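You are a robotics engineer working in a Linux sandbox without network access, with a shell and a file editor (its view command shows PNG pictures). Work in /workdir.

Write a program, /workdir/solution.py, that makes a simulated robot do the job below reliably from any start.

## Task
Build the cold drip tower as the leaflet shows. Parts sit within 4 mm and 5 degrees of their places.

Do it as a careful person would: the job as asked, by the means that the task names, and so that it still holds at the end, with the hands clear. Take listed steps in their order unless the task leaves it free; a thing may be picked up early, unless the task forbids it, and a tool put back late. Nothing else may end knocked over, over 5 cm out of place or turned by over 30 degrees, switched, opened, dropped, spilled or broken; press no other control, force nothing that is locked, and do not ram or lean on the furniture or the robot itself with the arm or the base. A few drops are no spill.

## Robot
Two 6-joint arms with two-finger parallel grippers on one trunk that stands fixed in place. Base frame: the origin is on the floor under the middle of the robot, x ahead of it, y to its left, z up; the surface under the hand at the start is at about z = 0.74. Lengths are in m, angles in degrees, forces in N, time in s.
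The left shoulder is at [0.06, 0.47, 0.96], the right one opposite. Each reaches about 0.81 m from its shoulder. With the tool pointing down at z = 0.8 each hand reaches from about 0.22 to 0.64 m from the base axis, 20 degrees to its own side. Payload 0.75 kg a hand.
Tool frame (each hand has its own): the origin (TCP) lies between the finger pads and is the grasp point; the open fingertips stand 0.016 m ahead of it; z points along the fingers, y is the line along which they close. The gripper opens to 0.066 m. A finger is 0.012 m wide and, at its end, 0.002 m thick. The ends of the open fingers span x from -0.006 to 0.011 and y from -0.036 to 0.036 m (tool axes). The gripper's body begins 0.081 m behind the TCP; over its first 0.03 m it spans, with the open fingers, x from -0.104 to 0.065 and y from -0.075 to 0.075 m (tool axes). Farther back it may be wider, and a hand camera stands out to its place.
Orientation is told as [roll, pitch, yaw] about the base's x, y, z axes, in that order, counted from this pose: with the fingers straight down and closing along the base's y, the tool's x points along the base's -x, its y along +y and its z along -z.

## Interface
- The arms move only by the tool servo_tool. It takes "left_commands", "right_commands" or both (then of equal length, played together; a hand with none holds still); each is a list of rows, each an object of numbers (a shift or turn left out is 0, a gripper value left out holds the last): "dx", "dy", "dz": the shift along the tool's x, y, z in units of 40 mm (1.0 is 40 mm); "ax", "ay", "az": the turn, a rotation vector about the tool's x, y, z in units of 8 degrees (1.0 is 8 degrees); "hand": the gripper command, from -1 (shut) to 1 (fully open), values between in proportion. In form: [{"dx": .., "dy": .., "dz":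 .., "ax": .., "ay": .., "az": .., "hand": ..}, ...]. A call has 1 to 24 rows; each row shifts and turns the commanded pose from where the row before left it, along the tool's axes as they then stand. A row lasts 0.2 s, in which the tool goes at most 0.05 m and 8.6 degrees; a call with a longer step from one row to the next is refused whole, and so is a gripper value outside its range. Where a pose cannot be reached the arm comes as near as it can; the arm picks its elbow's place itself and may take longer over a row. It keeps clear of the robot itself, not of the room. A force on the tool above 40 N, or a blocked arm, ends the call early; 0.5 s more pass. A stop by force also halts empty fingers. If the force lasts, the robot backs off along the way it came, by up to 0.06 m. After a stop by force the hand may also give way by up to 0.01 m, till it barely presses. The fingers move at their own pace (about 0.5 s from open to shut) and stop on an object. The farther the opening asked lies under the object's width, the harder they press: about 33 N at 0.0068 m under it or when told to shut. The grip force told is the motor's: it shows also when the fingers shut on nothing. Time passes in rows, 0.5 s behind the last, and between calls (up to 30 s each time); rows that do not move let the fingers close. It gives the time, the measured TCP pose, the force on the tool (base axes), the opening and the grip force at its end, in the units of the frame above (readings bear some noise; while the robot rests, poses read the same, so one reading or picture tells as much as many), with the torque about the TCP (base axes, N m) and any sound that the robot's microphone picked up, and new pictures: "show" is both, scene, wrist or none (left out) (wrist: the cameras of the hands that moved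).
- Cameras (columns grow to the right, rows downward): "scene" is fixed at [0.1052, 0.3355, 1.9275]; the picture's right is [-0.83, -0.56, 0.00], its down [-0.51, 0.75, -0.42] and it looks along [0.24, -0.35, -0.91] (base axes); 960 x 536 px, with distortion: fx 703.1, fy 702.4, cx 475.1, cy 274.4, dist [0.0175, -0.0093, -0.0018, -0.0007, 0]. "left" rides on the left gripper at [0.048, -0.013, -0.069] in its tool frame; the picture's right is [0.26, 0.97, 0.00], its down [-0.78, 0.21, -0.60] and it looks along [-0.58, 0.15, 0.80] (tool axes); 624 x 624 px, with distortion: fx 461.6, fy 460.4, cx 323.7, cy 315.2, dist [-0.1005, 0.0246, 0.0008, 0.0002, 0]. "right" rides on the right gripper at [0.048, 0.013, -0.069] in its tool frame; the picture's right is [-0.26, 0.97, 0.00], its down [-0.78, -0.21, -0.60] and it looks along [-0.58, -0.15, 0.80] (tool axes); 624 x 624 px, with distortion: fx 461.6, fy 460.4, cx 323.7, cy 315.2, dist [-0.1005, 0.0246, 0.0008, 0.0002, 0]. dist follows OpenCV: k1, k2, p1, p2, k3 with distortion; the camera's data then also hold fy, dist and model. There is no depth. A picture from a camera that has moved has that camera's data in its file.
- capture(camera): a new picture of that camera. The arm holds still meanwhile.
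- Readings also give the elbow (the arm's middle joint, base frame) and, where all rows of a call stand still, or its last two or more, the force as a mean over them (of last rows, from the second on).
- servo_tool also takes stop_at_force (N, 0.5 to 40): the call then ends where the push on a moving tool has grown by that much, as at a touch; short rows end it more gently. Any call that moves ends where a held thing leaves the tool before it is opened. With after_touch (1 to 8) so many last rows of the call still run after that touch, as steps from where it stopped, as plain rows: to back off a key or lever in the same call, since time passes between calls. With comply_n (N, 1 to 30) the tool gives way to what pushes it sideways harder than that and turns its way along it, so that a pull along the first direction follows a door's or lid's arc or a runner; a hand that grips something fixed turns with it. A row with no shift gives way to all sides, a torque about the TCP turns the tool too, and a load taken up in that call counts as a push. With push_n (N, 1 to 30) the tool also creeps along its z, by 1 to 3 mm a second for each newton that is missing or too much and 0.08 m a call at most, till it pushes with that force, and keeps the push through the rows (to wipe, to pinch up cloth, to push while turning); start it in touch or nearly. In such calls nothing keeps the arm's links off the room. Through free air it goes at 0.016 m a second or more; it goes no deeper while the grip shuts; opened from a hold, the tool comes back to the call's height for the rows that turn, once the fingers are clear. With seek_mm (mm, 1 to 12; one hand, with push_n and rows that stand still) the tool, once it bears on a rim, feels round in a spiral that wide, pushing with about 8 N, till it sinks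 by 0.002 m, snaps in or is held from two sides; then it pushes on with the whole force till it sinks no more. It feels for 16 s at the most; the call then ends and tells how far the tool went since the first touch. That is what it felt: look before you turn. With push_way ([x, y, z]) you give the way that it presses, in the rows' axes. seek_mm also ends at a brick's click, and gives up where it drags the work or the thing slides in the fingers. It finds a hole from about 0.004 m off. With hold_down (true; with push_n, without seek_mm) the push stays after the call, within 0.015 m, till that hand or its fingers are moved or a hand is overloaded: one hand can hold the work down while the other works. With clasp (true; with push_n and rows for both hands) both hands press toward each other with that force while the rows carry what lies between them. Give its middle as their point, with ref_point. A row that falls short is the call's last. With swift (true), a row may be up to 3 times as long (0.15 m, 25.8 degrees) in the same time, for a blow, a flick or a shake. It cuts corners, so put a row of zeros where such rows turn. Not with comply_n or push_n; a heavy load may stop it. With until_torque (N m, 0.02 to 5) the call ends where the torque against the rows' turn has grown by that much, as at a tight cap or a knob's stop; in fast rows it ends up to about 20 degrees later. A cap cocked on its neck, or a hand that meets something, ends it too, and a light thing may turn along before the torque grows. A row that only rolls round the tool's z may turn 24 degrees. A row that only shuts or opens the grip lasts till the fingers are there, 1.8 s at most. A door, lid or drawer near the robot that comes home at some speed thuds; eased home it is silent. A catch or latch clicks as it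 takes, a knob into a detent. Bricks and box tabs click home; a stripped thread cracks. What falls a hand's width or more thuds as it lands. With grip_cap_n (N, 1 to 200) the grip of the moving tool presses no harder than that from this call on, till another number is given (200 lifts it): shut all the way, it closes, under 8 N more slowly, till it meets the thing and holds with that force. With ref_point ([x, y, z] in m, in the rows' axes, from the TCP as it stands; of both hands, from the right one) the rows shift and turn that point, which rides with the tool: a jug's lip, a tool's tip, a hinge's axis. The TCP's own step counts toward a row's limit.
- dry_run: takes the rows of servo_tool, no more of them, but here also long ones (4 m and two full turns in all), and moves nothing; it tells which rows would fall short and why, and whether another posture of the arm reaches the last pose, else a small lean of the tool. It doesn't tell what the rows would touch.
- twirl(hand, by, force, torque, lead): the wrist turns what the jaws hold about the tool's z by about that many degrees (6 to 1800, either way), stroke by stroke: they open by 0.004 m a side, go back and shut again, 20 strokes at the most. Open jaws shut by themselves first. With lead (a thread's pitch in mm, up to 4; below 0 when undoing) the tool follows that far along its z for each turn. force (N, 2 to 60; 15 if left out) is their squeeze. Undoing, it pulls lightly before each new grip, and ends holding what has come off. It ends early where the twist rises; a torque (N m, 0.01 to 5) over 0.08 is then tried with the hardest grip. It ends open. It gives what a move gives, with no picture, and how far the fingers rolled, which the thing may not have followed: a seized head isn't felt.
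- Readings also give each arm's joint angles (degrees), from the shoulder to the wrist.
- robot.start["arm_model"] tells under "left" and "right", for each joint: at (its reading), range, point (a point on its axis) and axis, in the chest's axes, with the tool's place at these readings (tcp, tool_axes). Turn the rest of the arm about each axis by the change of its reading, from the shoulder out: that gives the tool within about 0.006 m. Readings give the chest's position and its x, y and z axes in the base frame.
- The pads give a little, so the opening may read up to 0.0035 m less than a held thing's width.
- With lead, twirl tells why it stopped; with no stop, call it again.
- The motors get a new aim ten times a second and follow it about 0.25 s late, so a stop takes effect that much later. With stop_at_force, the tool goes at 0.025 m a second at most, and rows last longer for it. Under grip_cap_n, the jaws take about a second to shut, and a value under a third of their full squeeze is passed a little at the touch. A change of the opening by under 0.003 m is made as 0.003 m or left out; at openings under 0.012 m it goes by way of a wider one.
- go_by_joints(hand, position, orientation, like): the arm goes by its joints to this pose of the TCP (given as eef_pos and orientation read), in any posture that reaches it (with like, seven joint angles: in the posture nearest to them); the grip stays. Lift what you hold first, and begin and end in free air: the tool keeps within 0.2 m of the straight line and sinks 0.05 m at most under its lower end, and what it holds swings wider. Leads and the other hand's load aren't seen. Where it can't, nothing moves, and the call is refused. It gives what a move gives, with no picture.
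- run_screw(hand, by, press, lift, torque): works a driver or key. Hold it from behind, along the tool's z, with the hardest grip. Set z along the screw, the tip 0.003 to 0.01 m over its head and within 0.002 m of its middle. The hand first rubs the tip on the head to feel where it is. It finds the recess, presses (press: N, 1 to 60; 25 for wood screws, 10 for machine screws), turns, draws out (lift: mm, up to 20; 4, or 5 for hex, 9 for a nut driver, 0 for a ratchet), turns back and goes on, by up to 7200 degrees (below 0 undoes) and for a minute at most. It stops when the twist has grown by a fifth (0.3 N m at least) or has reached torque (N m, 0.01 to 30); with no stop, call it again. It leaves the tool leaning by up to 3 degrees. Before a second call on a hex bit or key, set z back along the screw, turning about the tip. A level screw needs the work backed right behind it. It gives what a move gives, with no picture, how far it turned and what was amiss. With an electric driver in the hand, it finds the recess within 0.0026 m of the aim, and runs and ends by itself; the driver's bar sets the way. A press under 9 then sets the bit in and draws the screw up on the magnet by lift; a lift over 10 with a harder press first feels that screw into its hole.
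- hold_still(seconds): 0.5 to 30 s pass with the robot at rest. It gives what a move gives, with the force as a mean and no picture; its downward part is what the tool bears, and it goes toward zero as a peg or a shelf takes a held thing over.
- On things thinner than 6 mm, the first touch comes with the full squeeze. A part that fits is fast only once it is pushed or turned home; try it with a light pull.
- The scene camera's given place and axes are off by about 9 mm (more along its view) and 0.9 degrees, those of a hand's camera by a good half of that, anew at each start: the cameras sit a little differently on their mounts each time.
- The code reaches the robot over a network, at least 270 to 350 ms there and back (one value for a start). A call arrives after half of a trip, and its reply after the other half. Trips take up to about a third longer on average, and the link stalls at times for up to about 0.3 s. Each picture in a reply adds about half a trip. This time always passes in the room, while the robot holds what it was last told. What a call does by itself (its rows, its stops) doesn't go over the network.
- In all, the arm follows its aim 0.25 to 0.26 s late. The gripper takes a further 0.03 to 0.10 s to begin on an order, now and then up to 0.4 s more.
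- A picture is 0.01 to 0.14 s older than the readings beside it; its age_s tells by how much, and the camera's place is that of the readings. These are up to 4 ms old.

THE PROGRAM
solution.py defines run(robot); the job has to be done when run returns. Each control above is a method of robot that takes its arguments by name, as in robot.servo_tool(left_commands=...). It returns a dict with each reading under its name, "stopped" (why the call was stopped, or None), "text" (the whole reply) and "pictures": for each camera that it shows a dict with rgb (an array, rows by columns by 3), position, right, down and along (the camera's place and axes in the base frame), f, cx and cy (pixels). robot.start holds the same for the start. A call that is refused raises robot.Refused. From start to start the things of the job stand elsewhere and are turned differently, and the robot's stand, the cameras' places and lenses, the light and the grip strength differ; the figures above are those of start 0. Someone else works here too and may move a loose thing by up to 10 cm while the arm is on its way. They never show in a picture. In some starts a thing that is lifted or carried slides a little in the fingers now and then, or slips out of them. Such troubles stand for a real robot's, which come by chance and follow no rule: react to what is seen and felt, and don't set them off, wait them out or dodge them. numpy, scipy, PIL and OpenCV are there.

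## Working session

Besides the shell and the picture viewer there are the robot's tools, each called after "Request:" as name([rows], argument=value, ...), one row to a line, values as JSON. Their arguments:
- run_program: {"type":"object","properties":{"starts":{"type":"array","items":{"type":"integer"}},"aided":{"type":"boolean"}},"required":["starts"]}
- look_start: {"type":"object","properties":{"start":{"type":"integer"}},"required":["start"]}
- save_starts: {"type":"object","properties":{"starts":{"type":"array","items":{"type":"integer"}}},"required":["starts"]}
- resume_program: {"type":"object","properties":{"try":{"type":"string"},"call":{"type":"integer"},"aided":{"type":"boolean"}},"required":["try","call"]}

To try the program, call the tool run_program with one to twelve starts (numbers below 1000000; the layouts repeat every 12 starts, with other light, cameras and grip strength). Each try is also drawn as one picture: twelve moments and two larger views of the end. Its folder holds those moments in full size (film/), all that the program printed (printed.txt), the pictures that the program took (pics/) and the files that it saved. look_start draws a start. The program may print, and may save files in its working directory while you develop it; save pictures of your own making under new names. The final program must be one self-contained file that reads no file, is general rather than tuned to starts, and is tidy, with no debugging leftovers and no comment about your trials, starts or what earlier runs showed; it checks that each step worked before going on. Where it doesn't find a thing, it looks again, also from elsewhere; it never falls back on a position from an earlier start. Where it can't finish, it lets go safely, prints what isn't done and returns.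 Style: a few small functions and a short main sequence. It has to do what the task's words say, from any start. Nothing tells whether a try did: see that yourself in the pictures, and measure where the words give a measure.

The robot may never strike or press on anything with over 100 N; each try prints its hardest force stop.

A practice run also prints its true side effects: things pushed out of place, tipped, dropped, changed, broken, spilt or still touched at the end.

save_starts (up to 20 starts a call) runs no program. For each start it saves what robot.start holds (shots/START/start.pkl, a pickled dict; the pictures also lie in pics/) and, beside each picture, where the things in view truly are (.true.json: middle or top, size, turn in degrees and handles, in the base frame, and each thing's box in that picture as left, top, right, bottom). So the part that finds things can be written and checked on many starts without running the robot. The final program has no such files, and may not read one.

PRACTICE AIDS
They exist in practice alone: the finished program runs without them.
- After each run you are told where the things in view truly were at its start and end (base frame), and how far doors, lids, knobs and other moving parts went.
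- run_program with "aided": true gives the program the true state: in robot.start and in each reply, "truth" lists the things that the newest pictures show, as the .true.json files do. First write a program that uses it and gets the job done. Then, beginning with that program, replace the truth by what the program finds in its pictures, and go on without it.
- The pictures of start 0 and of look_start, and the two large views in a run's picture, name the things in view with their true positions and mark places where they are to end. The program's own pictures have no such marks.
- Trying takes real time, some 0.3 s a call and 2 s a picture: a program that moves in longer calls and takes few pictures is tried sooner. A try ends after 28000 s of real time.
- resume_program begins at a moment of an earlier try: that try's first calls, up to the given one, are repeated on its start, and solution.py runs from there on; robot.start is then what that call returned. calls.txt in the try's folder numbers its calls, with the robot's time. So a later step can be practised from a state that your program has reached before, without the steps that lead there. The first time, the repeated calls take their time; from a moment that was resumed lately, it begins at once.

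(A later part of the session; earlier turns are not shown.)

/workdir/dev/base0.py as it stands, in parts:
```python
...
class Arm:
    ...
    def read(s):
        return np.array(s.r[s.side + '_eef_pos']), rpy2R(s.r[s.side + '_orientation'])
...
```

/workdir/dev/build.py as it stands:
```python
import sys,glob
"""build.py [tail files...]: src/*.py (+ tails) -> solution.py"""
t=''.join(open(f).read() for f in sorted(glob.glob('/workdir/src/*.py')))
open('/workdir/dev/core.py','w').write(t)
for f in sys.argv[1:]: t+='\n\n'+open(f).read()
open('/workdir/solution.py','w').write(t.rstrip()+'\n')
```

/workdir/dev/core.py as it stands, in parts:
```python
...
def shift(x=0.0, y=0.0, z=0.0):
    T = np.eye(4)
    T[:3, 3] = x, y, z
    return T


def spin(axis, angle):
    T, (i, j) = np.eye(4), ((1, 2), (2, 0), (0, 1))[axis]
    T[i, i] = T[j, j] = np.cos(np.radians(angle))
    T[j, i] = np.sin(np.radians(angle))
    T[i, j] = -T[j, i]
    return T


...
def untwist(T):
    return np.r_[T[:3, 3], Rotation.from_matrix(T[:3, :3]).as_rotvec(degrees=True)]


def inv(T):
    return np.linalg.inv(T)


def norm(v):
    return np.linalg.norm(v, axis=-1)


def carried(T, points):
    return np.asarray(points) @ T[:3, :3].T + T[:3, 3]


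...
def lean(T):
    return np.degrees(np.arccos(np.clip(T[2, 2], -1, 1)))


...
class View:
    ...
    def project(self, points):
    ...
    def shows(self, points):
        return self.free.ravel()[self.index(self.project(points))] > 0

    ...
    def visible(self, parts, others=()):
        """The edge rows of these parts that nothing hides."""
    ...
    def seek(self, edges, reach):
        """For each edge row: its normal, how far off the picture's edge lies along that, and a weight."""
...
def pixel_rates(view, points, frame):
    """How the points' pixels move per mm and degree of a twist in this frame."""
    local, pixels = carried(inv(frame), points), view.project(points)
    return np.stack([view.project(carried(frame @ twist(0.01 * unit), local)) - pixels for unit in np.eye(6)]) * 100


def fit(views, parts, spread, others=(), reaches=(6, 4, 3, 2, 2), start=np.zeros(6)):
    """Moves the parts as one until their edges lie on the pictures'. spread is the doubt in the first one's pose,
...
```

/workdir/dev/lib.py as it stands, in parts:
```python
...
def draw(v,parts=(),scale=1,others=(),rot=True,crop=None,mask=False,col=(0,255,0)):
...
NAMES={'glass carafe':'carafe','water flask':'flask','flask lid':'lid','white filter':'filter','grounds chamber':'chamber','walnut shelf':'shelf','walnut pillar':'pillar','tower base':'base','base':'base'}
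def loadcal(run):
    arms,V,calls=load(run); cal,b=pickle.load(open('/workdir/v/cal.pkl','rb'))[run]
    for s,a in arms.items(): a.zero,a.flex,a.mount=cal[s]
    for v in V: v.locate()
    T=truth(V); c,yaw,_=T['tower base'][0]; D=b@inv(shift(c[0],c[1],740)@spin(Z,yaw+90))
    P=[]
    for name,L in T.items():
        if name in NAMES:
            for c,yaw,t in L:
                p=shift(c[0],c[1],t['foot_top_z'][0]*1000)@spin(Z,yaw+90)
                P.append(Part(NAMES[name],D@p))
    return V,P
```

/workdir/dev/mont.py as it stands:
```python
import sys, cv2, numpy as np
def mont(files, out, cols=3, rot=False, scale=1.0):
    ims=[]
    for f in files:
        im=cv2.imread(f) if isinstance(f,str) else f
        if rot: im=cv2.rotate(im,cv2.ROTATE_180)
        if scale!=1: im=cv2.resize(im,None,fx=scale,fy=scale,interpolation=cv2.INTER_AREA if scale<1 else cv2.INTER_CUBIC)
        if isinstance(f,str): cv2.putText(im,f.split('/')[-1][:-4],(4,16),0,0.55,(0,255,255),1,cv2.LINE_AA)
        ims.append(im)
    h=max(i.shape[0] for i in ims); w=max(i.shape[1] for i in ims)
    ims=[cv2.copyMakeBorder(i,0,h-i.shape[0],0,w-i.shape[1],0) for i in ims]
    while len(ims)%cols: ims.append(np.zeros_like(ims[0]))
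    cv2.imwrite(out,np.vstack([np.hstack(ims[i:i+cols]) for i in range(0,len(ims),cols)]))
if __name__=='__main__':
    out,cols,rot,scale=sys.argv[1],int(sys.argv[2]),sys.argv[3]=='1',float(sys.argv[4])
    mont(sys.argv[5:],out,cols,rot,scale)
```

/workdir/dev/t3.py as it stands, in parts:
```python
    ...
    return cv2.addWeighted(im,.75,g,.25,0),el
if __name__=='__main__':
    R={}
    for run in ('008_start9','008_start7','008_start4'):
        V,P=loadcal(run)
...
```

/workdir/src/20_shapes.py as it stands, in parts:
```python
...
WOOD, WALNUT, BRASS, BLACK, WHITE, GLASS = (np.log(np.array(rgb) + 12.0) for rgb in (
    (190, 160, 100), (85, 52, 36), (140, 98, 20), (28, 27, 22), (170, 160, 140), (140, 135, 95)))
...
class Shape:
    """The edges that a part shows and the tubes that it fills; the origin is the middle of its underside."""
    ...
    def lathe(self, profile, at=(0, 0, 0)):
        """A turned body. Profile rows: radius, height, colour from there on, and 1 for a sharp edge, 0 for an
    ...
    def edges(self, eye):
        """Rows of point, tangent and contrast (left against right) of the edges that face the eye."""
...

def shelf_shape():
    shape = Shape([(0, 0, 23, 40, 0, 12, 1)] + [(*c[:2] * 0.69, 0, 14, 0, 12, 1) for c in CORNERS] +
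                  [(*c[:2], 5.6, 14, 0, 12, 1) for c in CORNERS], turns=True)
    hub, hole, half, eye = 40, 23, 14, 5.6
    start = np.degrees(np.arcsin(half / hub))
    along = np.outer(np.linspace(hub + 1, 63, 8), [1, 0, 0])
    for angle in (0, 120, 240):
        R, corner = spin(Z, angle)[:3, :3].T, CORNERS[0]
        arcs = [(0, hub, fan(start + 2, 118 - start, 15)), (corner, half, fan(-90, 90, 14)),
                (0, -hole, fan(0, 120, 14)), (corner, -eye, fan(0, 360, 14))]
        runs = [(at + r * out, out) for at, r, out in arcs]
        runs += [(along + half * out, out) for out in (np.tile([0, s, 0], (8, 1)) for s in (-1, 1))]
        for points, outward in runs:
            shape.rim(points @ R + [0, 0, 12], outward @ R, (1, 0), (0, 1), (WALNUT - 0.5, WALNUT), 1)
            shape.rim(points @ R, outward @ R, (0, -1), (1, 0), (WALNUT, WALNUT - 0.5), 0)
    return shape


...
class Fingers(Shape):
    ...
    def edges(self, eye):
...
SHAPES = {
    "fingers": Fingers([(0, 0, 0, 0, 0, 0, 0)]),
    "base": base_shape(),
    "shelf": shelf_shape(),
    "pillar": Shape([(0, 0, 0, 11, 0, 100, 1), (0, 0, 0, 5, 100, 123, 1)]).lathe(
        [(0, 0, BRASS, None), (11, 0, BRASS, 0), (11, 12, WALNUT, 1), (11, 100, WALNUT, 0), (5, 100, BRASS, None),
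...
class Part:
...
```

View /workdir/v/a.png

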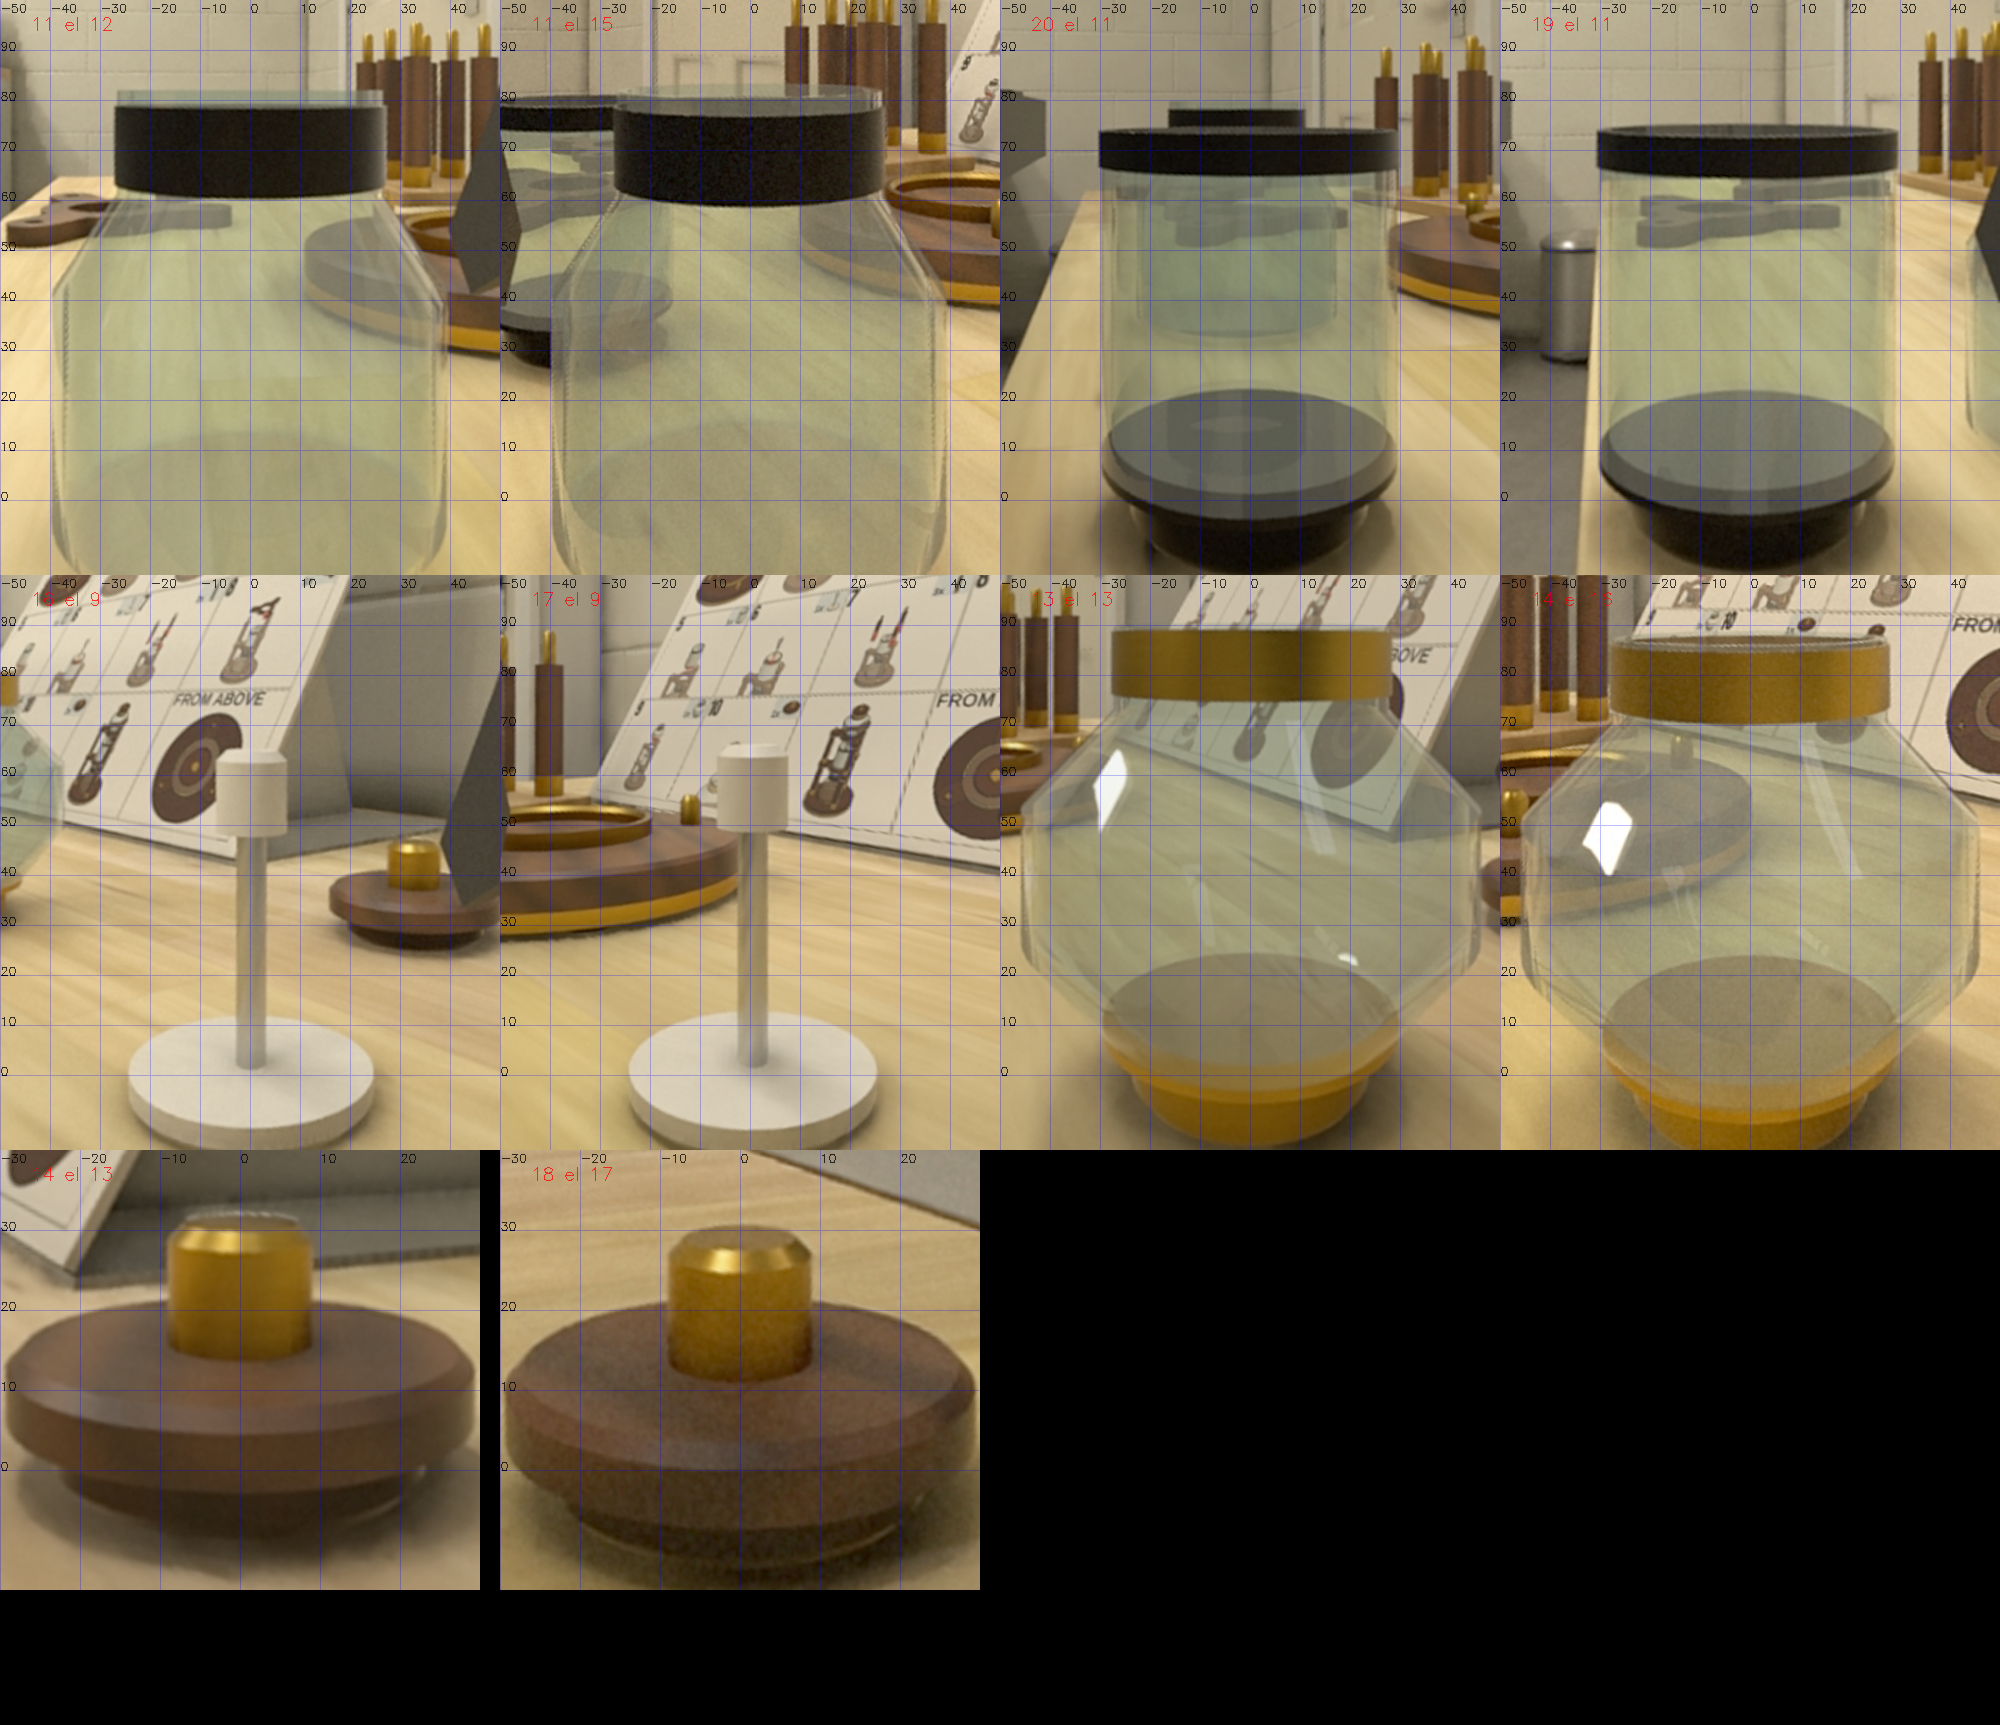

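```bash
cd /workdir; cat > dev/geo.py <<'E'
from lib import *
from scipy.spatial import cKDTree
N=None
def carafe(p): return Shape([(0,0,0,38,0,62,0),(0,0,p['rc']-1,p['rc'],p['c0'],p['c1'],1)]).lathe([(0,0,GLASS,N),(p['r0'],0,GLASS,N),(38,3,GLASS,0),(38,p['z1'],GLASS,0),(p['rn'],p['zn'],GLASS,N),(p['rc'],p['c0'],BLACK,1),(p['rc'],p['c1'],GLASS,1),(p['rt'],p['c1']+.01,GLASS,N),(p['rt'],84,GLASS,0),(0,84,GLASS,N)])
def chamber(p): return Shape([(0,0,0,p['rf'],p['f0'],p['f1'],1),(0,0,28,29,p['c0'],76,1)]).lathe([(0,0,BLACK,N),(p['r0'],0,BLACK,0),(p['r0'],p['f0'],BLACK,N),(p['rf'],p['f0'],BLACK,0),(p['rf'],p['f1'],GLASS,1),(p['rg'],p['f1']+.01,GLASS,N),(p['rg'],p['c0'],BLACK,N),(p['rc'],p['c0'],BLACK,1),(p['rc'],76,BLACK,0),(0,76,BLACK,N)]).lathe([(p['ri'],10,BLACK,N),(p['ri'],p['zi'],BLACK,0),(0,p['zi'],BLACK,N)])
def flask(p): return Shape([(0,0,0,p['rf'],p['f0'],p['f1'],1),(0,0,26,p['rc'],p['c0'],90,1)]).lathe([(0,0,BRASS,N),(p['r0'],0,BRASS,0),(p['r0'],p['f0'],BRASS,N),(p['rf'],p['f0'],BRASS,0),(p['rf'],p['f1'],GLASS,1),(p['rg'],p['g0'],GLASS,0),(p['rg'],p['g1'],GLASS,0),(p['rn'],p['zn'],GLASS,N),(p['rc'],p['c0'],BRASS,1),(p['rc'],p['c1'],BRASS,0),(0,p['c1'],BRASS,N)])
def lid(p): return Shape([(0,0,0,29,p['f0'],p['f1'],1),(0,0,0,p['rk'],16,30,1)]).lathe([(0,0,WALNUT,N),(p['r0'],0,WALNUT,0),(p['r0'],p['f0'],WALNUT,N),(29,p['f0'],WALNUT,0),(29,p['f1'],WALNUT,0),(p['rt'],p['zt'],WALNUT,0),(p['rk'],p['zt'],BRASS,1),(p['rk'],p['k1'],BRASS,0),(p['rk2'],31,BRASS,0),(0,31,BRASS,N)])
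def filter_(p): return Shape([(0,0,0,24,0,p['f1'],1),(0,0,0,p['rs'],4,50,1),(0,0,0,p['rk'],p['k0'],67,1)]).lathe([(0,0,WHITE,N),(24,0,WHITE,0),(24,p['f1'],WHITE,1),(p['rs'],p['f1'],WHITE,N),(p['rs'],p['k0'],WHITE,N),(p['rk'],p['k0'],WHITE,0),(p['rk'],p['k1'],WHITE,0),(p['rk2'],68,WHITE,0),(0,68,WHITE,N)])
def pillar(p): return Shape([(0,0,0,11,0,p['z1'],1),(0,0,0,5,100,123,1)]).lathe([(0,0,BRASS,N),(p['r'],0,BRASS,0),(p['r'],p['b'],WALNUT,1),(p['r'],p['z1'],WALNUT,0),(p['rp'],p['z1'],BRASS,N),(p['rp'],p['p1'],BRASS,0),(p['rt'],126,BRASS,0),(0,126,BRASS,N)])
M=dict(carafe=(carafe,dict(r0=35,z1=44,rn=26,zn=62,rc=26.7,c0=64,c1=81.5,rt=26)),
 chamber=(chamber,dict(r0=21.5,f0=8,rf=28.5,f1=10,rg=28,c0=68,rc=29,ri=27,zi=14)),
 flask=(flask,dict(r0=22,f0=8,rf=28,f1=11,rg=44,g0=30,g1=54,rn=26,zn=73,rc=27,c0=76,c1=89)),
 lid=(lid,dict(r0=22,f0=8,f1=14,rt=27,zt=16,rk=9,k1=29,rk2=7)),
 filter=(filter_,dict(f1=4,rs=3,k0=50,rk=7,k1=66,rk2=5.5)),
 pillar=(pillar,dict(r=11,b=12,z1=100,rp=5,p1=120,rt=2.3)))
def refine(name,items,rounds=(8,5,4,3,2,2)):
    make,p=M[name]; keys=list(p); p0=dict(p)
    for reach in rounds:
        SHAPES[name]=make(p); H=np.eye(len(keys))*.5; g=-.5*np.array([p[k]-p0[k] for k in keys])
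        alt=[make({**p,k:p[k]+.1}) for k in keys]; res=[]
        for it in items:
            v,prior,others=it['v'],it['prior'],it['others']
            pose,m,n=fit([v],[Part(name,prior)],[2,2,1.5,.25,.25,.01 if name!='shelf' else 3],others,reaches=(reach,reach),start=untwist(inv(prior)@it['pose'])); it['pose']=pose; it['m']=m
            part=Part(name,pose); e=v.visible([part],others); e=e[v.shows(e[:,:3])]
            if len(e)<10: continue
            nn,off,w=v.seek(e,reach); w=w/(1+(off/(.25*reach))**2); px=v.project(e[:,:3])
            Jp=(pixel_rates(v,e[:,:3],pose)*nn).sum(-1).T
            eye=carried(inv(pose),v.camera[:3,3]); loc=carried(inv(pose),e[:,:3]); Js=[]
            for s in alt:
                a=s.edges(eye); d,i=cKDTree(np.c_[a[:,:3],a[:,3:6]*5]).query(np.c_[loc,e[:,3:6]@pose[:3,:3]*5]); dv=a[i,:3]-loc; t=a[i,3:6]; dv-=(dv*t).sum(1)[:,None]*t
                dv[norm(dv)>.25]=0
                Js.append(((v.project(carried(pose,loc+dv))-px)*nn).sum(1)/.1)
            Js=np.array(Js).T; P=np.diag(np.array([2,2,1.5,.25,.25,3 if name=='shelf' else .01])**-2.)
            A=np.linalg.inv(Jp.T*w@Jp+P); B=Js.T*w@Jp; st=untwist(inv(prior)@pose)
            H+=Js.T*w@Js-B@A@B.T; g+=Js.T@(w*off)-B@A@(Jp.T@(w*off)-P@st)
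        d=np.linalg.solve(H,g); p={k:p[k]+x for k,x in zip(keys,np.clip(d,-1,1))}
    SHAPES[name]=make(p)
    print(name,{k:round(float(x),1) for k,x in p.items()})
    for it in items: print('  ',it['run'][-1],it['v'].number,'tilt %.0f'%(180-lean(it['v'].hand)),(it['pose'][:3,3]-it['prior'][:3,3]).round(1),round(it['m'],2))
if __name__=='__main__':
    I={}
    for run in ('008_start9','008_start7','008_start4'):
        V,P=loadcal(run)
        for p in P:
            if p.name in sys.argv[1:]:
                SHAPES[p.name]=M[p.name][0](M[p.name][1])
                vs=[v for v in V if NAMES[v.tag]==p.name]; others=[o for o in P if o is not p]
                prior,m,n=fit(vs,[p],[3,3,.01,.01,.01,.01],others,reaches=(10,7,5,3))
                I.setdefault(p.name,[]).extend(dict(v=v,prior=prior,pose=prior,others=others,run=run) for v in vs if v.shows(carried(prior,[[0,0,50]]))[0])
    ims=[]
    for name,items in I.items():
        refine(name,items)
        ims+=[draw(it['v'],[Part(name,it['pose'])],1.5,it['others'],crop=(carried(it['pose'],[0,0,SHAPES[name].tubes[:,5].max()/2]),150)) for it in items[:4]]
    mont(ims,'/workdir/v/a.png',4)
E
python3 dev/geo.py carafe chamber flask lid filter
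```

```text
carafe {'r0': 34.6, 'z1': 46.9, 'rn': 25.9, 'zn': 61.9, 'rc': 26.4, 'c0': 66.0, 'c1': 82.5, 'rt': 25.9}
   9 9 tilt 16 [ 0.4  0.2 -1.5] 0.83
   9 10 tilt 9 [ 0.4  0.5 -2.1] 0.7
   9 11 tilt 48 [-0.2  0.2 -1.9] 0.57
   7 9 tilt 16 [ 0.1  0.2 -2.9] 0.85
   7 10 tilt 9 [ 0.4  0.3 -3.8] 0.65
   4 9 tilt 16 [ 0.2  0.1 -2.4] 0.84
   4 10 tilt 9 [ 0.7  0.6 -2.8] 0.68
   4 11 tilt 47 [-0.4 -0.5 -2. ] 0.71
chamber {'r0': 21.2, 'f0': 11.6, 'rf': 29.0, 'f1': 13.7, 'rg': 28.2, 'c0': 69.2, 'rc': 29.6, 'ri': 29.0, 'zi': 13.7}
   9 21 tilt 16 [-0.2  0.5 -0.3] 0.8
   9 22 tilt 9 [-0.5  0.6 -0.3] 0.75
   7 18 tilt 16 [-0.1  0.4 -0.5] 0.71
   7 19 tilt 9 [ 0.  -0.3 -0.8] 0.72
   7 20 tilt 49 [-0.5  0.4 -2. ] 0.7
   4 17 tilt 16 [ 0.1  0.2 -0.2] 0.77
   4 18 tilt 9 [-0.  -0.2 -0.5] 0.77
   4 19 tilt 48 [-0.6  0.5 -1.9] 0.74
filter {'f1': 4.1, 'rs': 3.0, 'k0': 50.2, 'rk': 7.0, 'k1': 64.2, 'rk2': 3.1}
   9 19 tilt 9 [ 0.2  0.1 -0.4] 0.7
   9 20 tilt 48 [ 0.3 -0.5 -1.2] 0.72
   7 15 tilt 16 [-0.5  0.1  1.2] 0.66
   7 16 tilt 9 [-0.5 -0.2  1.4] 0.74
   7 17 tilt 49 [-1.2 -1.7 -0.2] 0.71
   4 14 tilt 15 [ 0.4 -0.3 -0.2] 0.72
   4 15 tilt 10 [-0.   0.1 -0.3] 0.76
   4 16 tilt 47 [-0.5 -0.5 -1.3] 0.73
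flask {'r0': 22.2, 'f0': 10.8, 'rf': 29.0, 'f1': 12.9, 'rg': 43.9, 'g0': 30.9, 'g1': 54.7, 'rn': 26.5, 'zn': 73.5, 'rc': 27.5, 'c0': 75.9, 'c1': 87.8}
   9 12 tilt 16 [0.2 0.4 0.4] 0.77
   9 13 tilt 9 [-0.2 -0.4  0.6] 0.8
   9 14 tilt 48 [-0.7 -1.  -1. ] 0.71
   7 11 tilt 16 [-0.2 -0.   2. ] 0.81
   7 12 tilt 9 [ 0.  -0.9  1.9] 0.76
   7 13 tilt 48 [-0.3 -1.1  0.8] 0.74
   4 12 tilt 14 [ 0.3 -0.1 -0. ] 0.85
   4 13 tilt 9 [-0.6 -0.7  0. ] 0.73
lid {'r0': 21.5, 'f0': 7.6, 'f1': 13.5, 'rt': 27.0, 'zt': 15.6, 'rk': 9.0, 'k1': 28.8, 'rk2': 6.1}
   9 15 tilt 16 [ 1.  -1.  -0.3] 0.82
   9 16 tilt 10 [ 0.6 -0.3 -0.7] 0.83
   9 17 tilt 30 [ 0.4 -0.1 -0.9] 0.74
   9 18 tilt 49 [ 0.6 -0.4 -1.7] 0.67
   7 14 tilt 48 [0.3 0.8 0.1] 0.62
```

View /workdir/v/a.png

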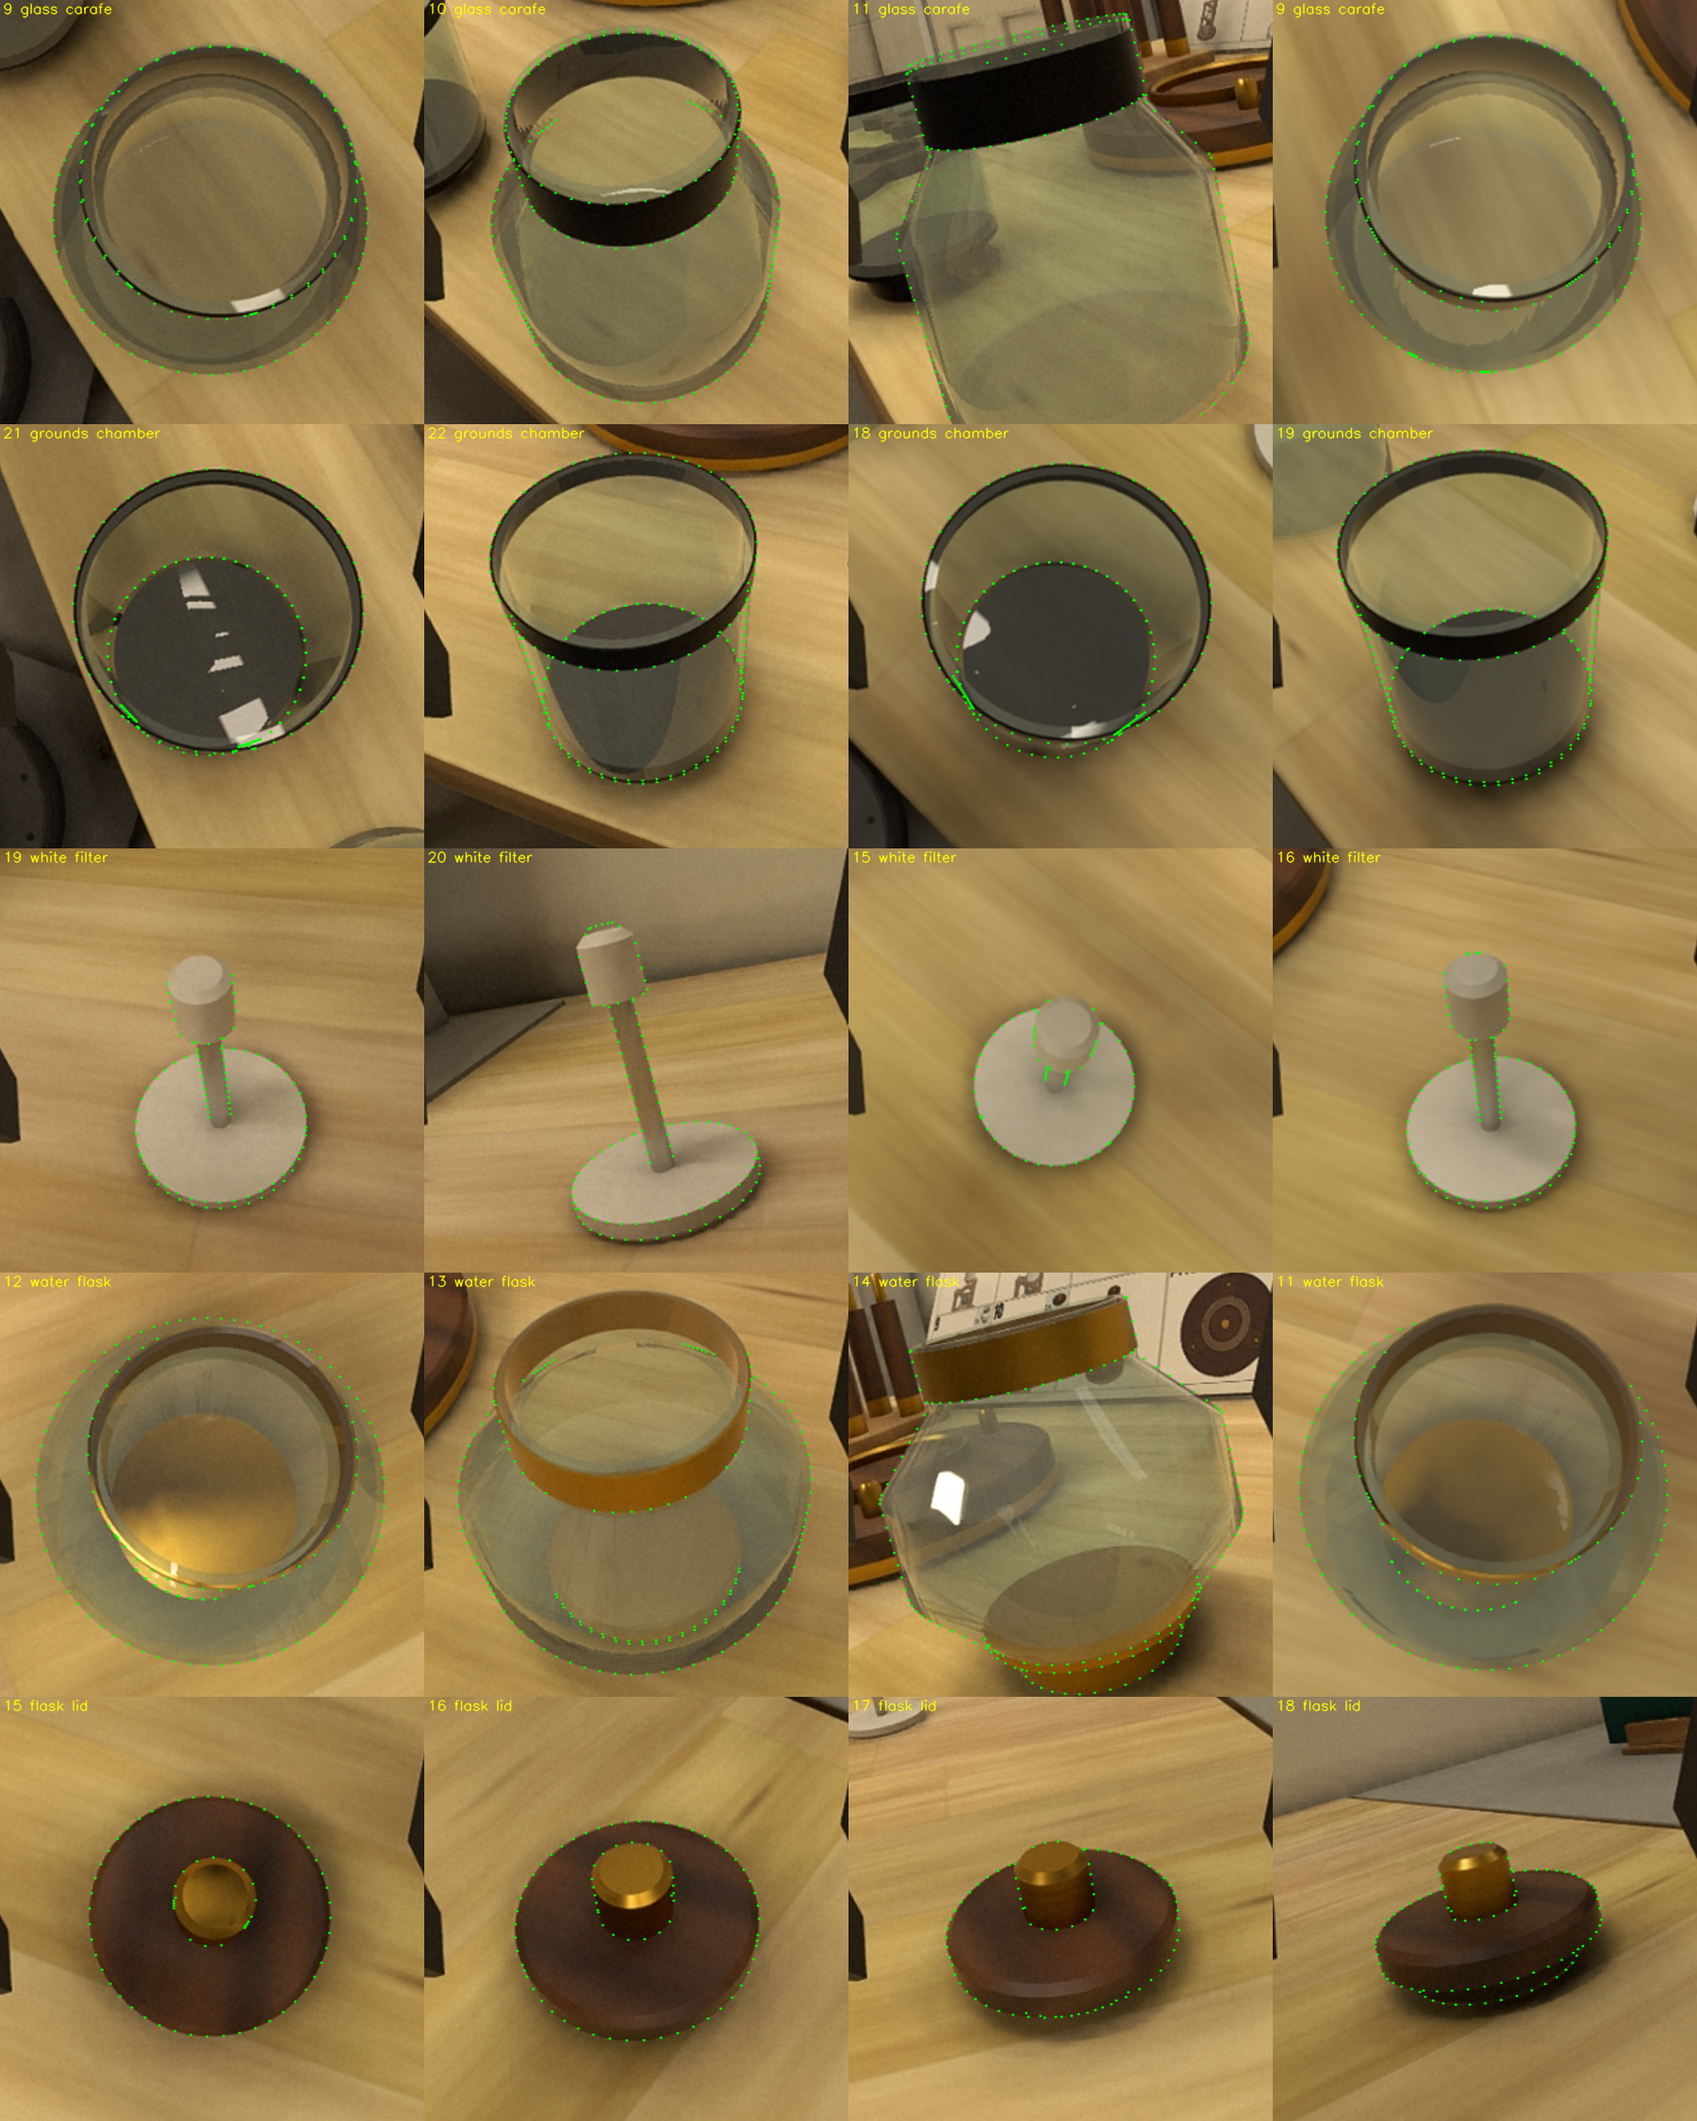

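```bash
cd /workdir; python3 - <<'E'
import sys; sys.path.insert(0,'dev')
from lib import *
from t3 import side
ims=[]
V,P=loadcal('008_start7')
ims=[draw(v,[p for p in P if p.name in('pillar','shelf')],1.0) for v in V if v.tag in('walnut shelf','walnut pillar')]
mont(ims,'v/a.png',3)
E
```

```text
(no output)
```

View /workdir/v/a.png

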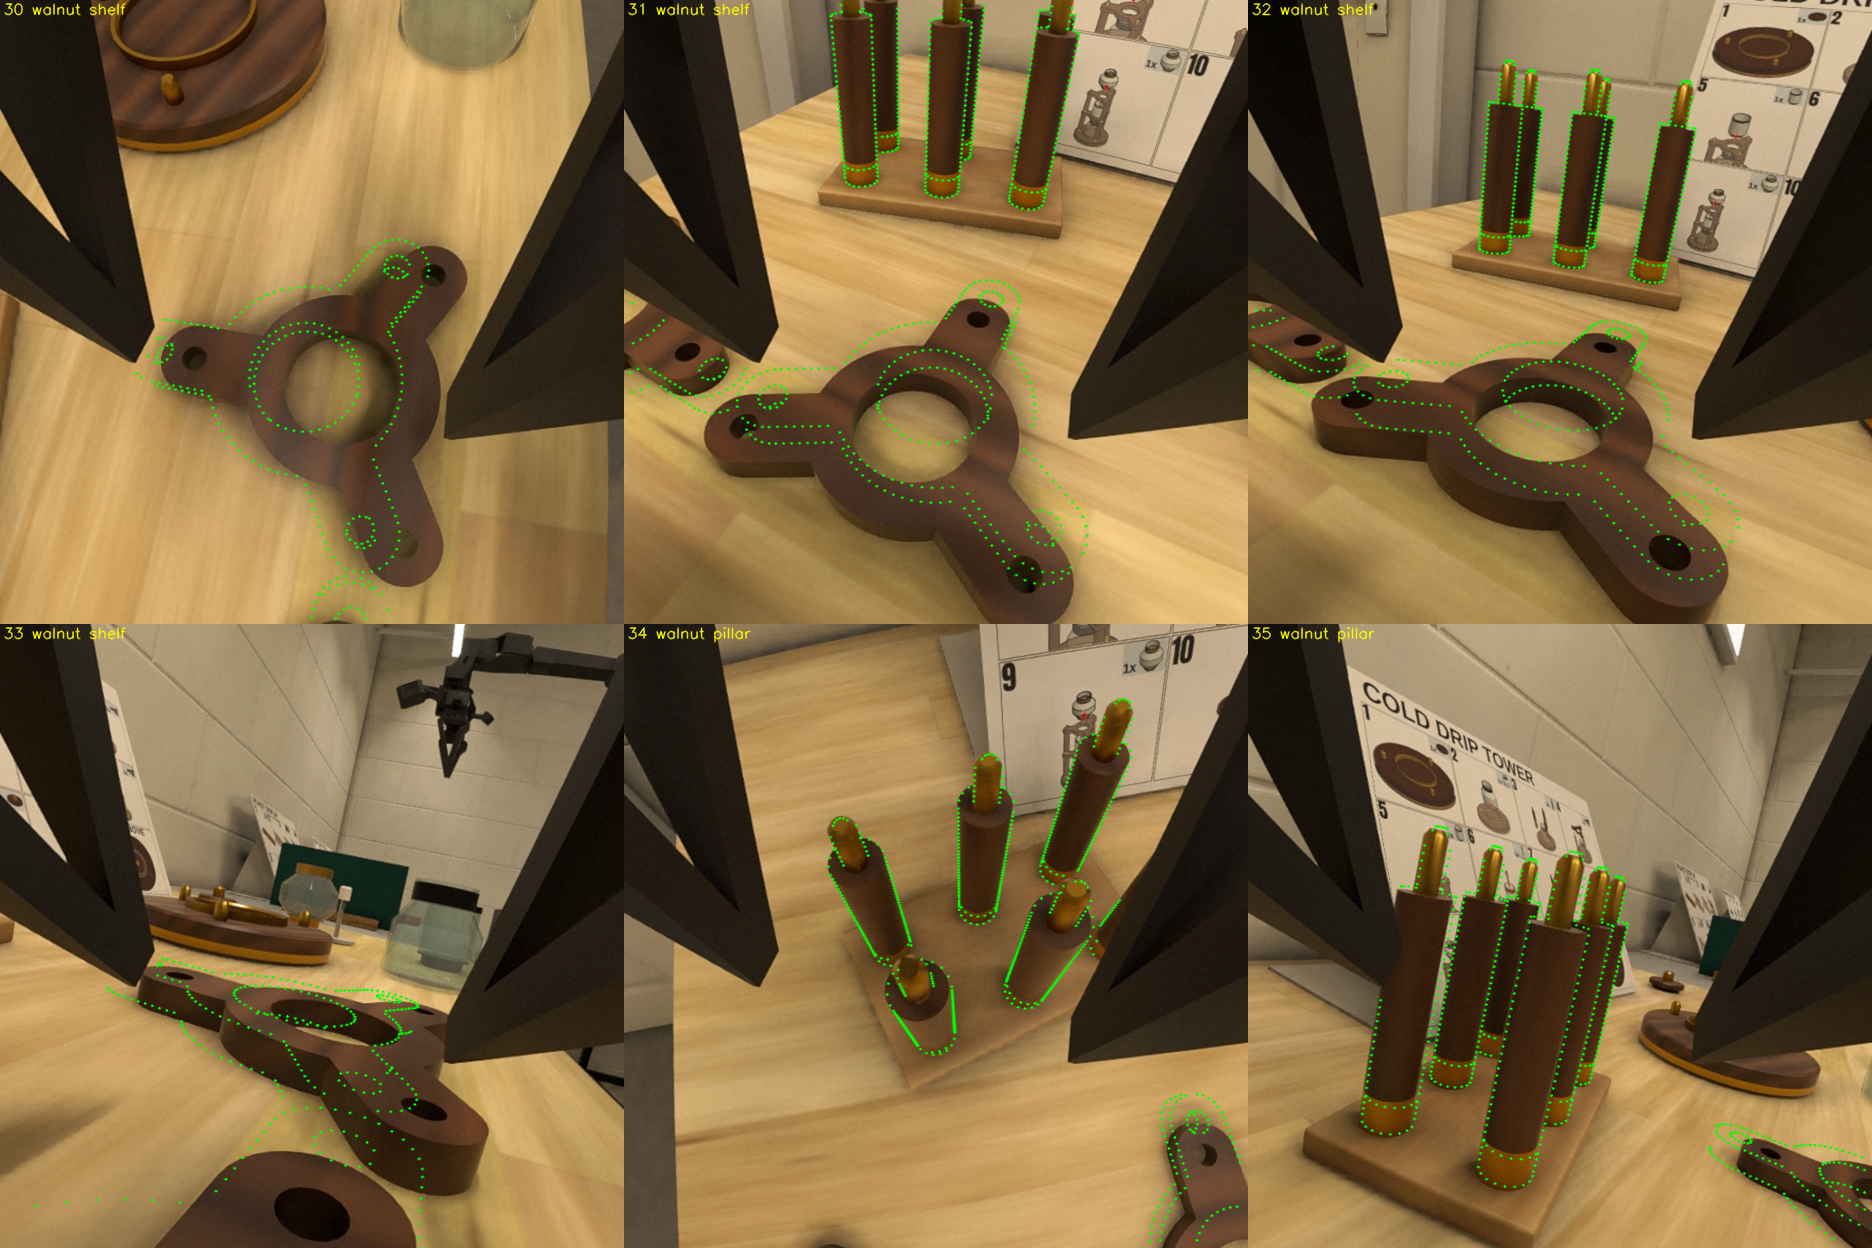

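```bash
cd /workdir; python3 - <<'E'
s=open('dev/lib.py').read()
s=s.replace("@spin(Z,yaw+90)\n                P.append","@spin(Z,yaw+90)@shift(-16*(name=='walnut shelf'))\n                P.append")
open('dev/lib.py','w').write(s)
s=open('src/20_shapes.py').read()
s=s.replace("def shelf_shape():","def shelf_shape(hub=40, hole=23, half=14.5, eye=5.6, top=12, end=14.5):").replace("    hub, hole, half, eye = 40, 23, 14, 5.6\n","").replace("[0, 0, 12]","[0, 0, top]").replace("(corner, half, fan","(corner, end, fan")
open('src/20_shapes.py','w').write(s)
s=open('dev/geo.py').read()
s=s.replace(" pillar=(pillar"," shelf=(lambda p:shelf_shape(**p),dict(hub=40,hole=23,half=14.5,eye=5.6,top=12,end=14.5)),\n pillar=(pillar")
s=s.replace("[3,3,.01,.01,.01,.01],others","[3,3,.01,.01,.01,2 if p.name=='shelf' else .01],others").replace("if v.shows(carried(prior,[[0,0,50]]))[0])","if v.shows(carried(prior,[[0,0,SHAPES[p.name].tubes[0,5]/2]]))[0])").replace("items[:4]","items[:8]")
open('dev/geo.py','w').write(s)
E
python3 dev/build.py; python3 dev/geo.py shelf pillar
```

```text
pillar {'r': 10.7, 'b': 15.9, 'z1': 100.0, 'rp': 4.9, 'p1': 122.5, 'rt': 2.7}
   9 36 tilt 14 [-0.5  0.5  0.2] 0.55
   9 37 tilt 47 [-1.4 -1.2 -1.5] 0.99
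   9 36 tilt 14 [-0.4  1.  -0.2] 0.87
   9 37 tilt 47 [-1.2 -0.3 -1.6] 0.86
   9 36 tilt 14 [-0.5  1.8  0.3] 0.98
   9 37 tilt 47 [-2.7 -0.2 -0.5] 0.79
   9 36 tilt 14 [-1.3  0.2 -0.4] 0.84
   9 36 tilt 14 [-1.   0.8 -0.2] 0.88
   9 37 tilt 47 [-1.  -0.5 -1.9] 0.92
   9 36 tilt 14 [-0.3  0.5  0. ] 0.9
   9 37 tilt 47 [0.  0.6 1.1] 0.32
   7 34 tilt 16 [ 0.   0.2 -0.5] 0.31
   7 35 tilt 49 [-0.8  1.7 -1.2] 0.64
   7 34 tilt 16 [-1.1  0.9  0.2] 0.81
   7 35 tilt 49 [-1.1  1.6 -1.5] 0.74
   7 35 tilt 49 [-0.6  0.8 -1.4] 0.89
   7 34 tilt 16 [-0.7 -0.3  0.4] 0.86
   7 35 tilt 49 [-1.1  1.  -1.3] 0.95
   7 34 tilt 16 [-0.7  0.1  0.1] 0.9
   7 35 tilt 49 [-0.6  0.9 -1.5] 0.84
   7 34 tilt 16 [-0.3  0.  -0.2] 0.91
   7 35 tilt 49 [-0.4  0.4 -1.5] 0.95
   4 33 tilt 18 [-0.3 -0.7  0.7] 0.43
   4 34 tilt 46 [-0.5  0.7 -2.2] 0.82
   4 33 tilt 18 [-0.9  0.7  0.7] 0.62
   4 34 tilt 46 [-0.5  1.5 -2.2] 0.82
   4 33 tilt 18 [-0.3  0.7  0. ] 0.86
   4 34 tilt 46 [-0.9  0.9 -1.9] 0.91
   4 33 tilt 18 [-1.  -0.5  0.6] 0.81
   4 34 tilt 46 [-0.8  0.7 -2.3] 0.98
   4 33 tilt 18 [-0.9  0.2  0.5] 0.89
   4 34 tilt 46 [-0.7  0.5 -2.4] 0.93
   4 33 tilt 18 [-0.3  0.2 -0. ] 0.86
   4 34 tilt 46 [-0.1  0.1 -2.2] 0.96
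shelf {'hub': 40.0, 'hole': 23.9, 'half': 15.0, 'eye': 5.4, 'top': 11.9, 'end': 14.9}
   9 32 tilt 15 [ 0.3  0.1 -0.8] 0.71
   9 33 tilt 9 [-0.1 -0.1 -0.6] 0.77
   9 35 tilt 48 [ 0.   0.9 -1.5] 0.88
   9 34 tilt 29 [ 0.8  0.3 -0.6] 0.88
   7 30 tilt 16 [ 0.7  0.3 -0.6] 0.77
   7 31 tilt 10 [ 0.7  0.  -0.7] 0.8
   7 32 tilt 31 [ 0.3  0.2 -1. ] 0.86
   7 33 tilt 49 [ 0.4  0.8 -1.3] 0.88
   4 29 tilt 17 [ 1.7  0.7 -1. ] 0.77
   4 31 tilt 32 [ 0.8  0.1 -2.3] 0.88
   4 30 tilt 8 [ 0.6  0.2 -0.6] 0.89
   4 32 tilt 48 [ 1.   1.1 -1.8] 0.82
```

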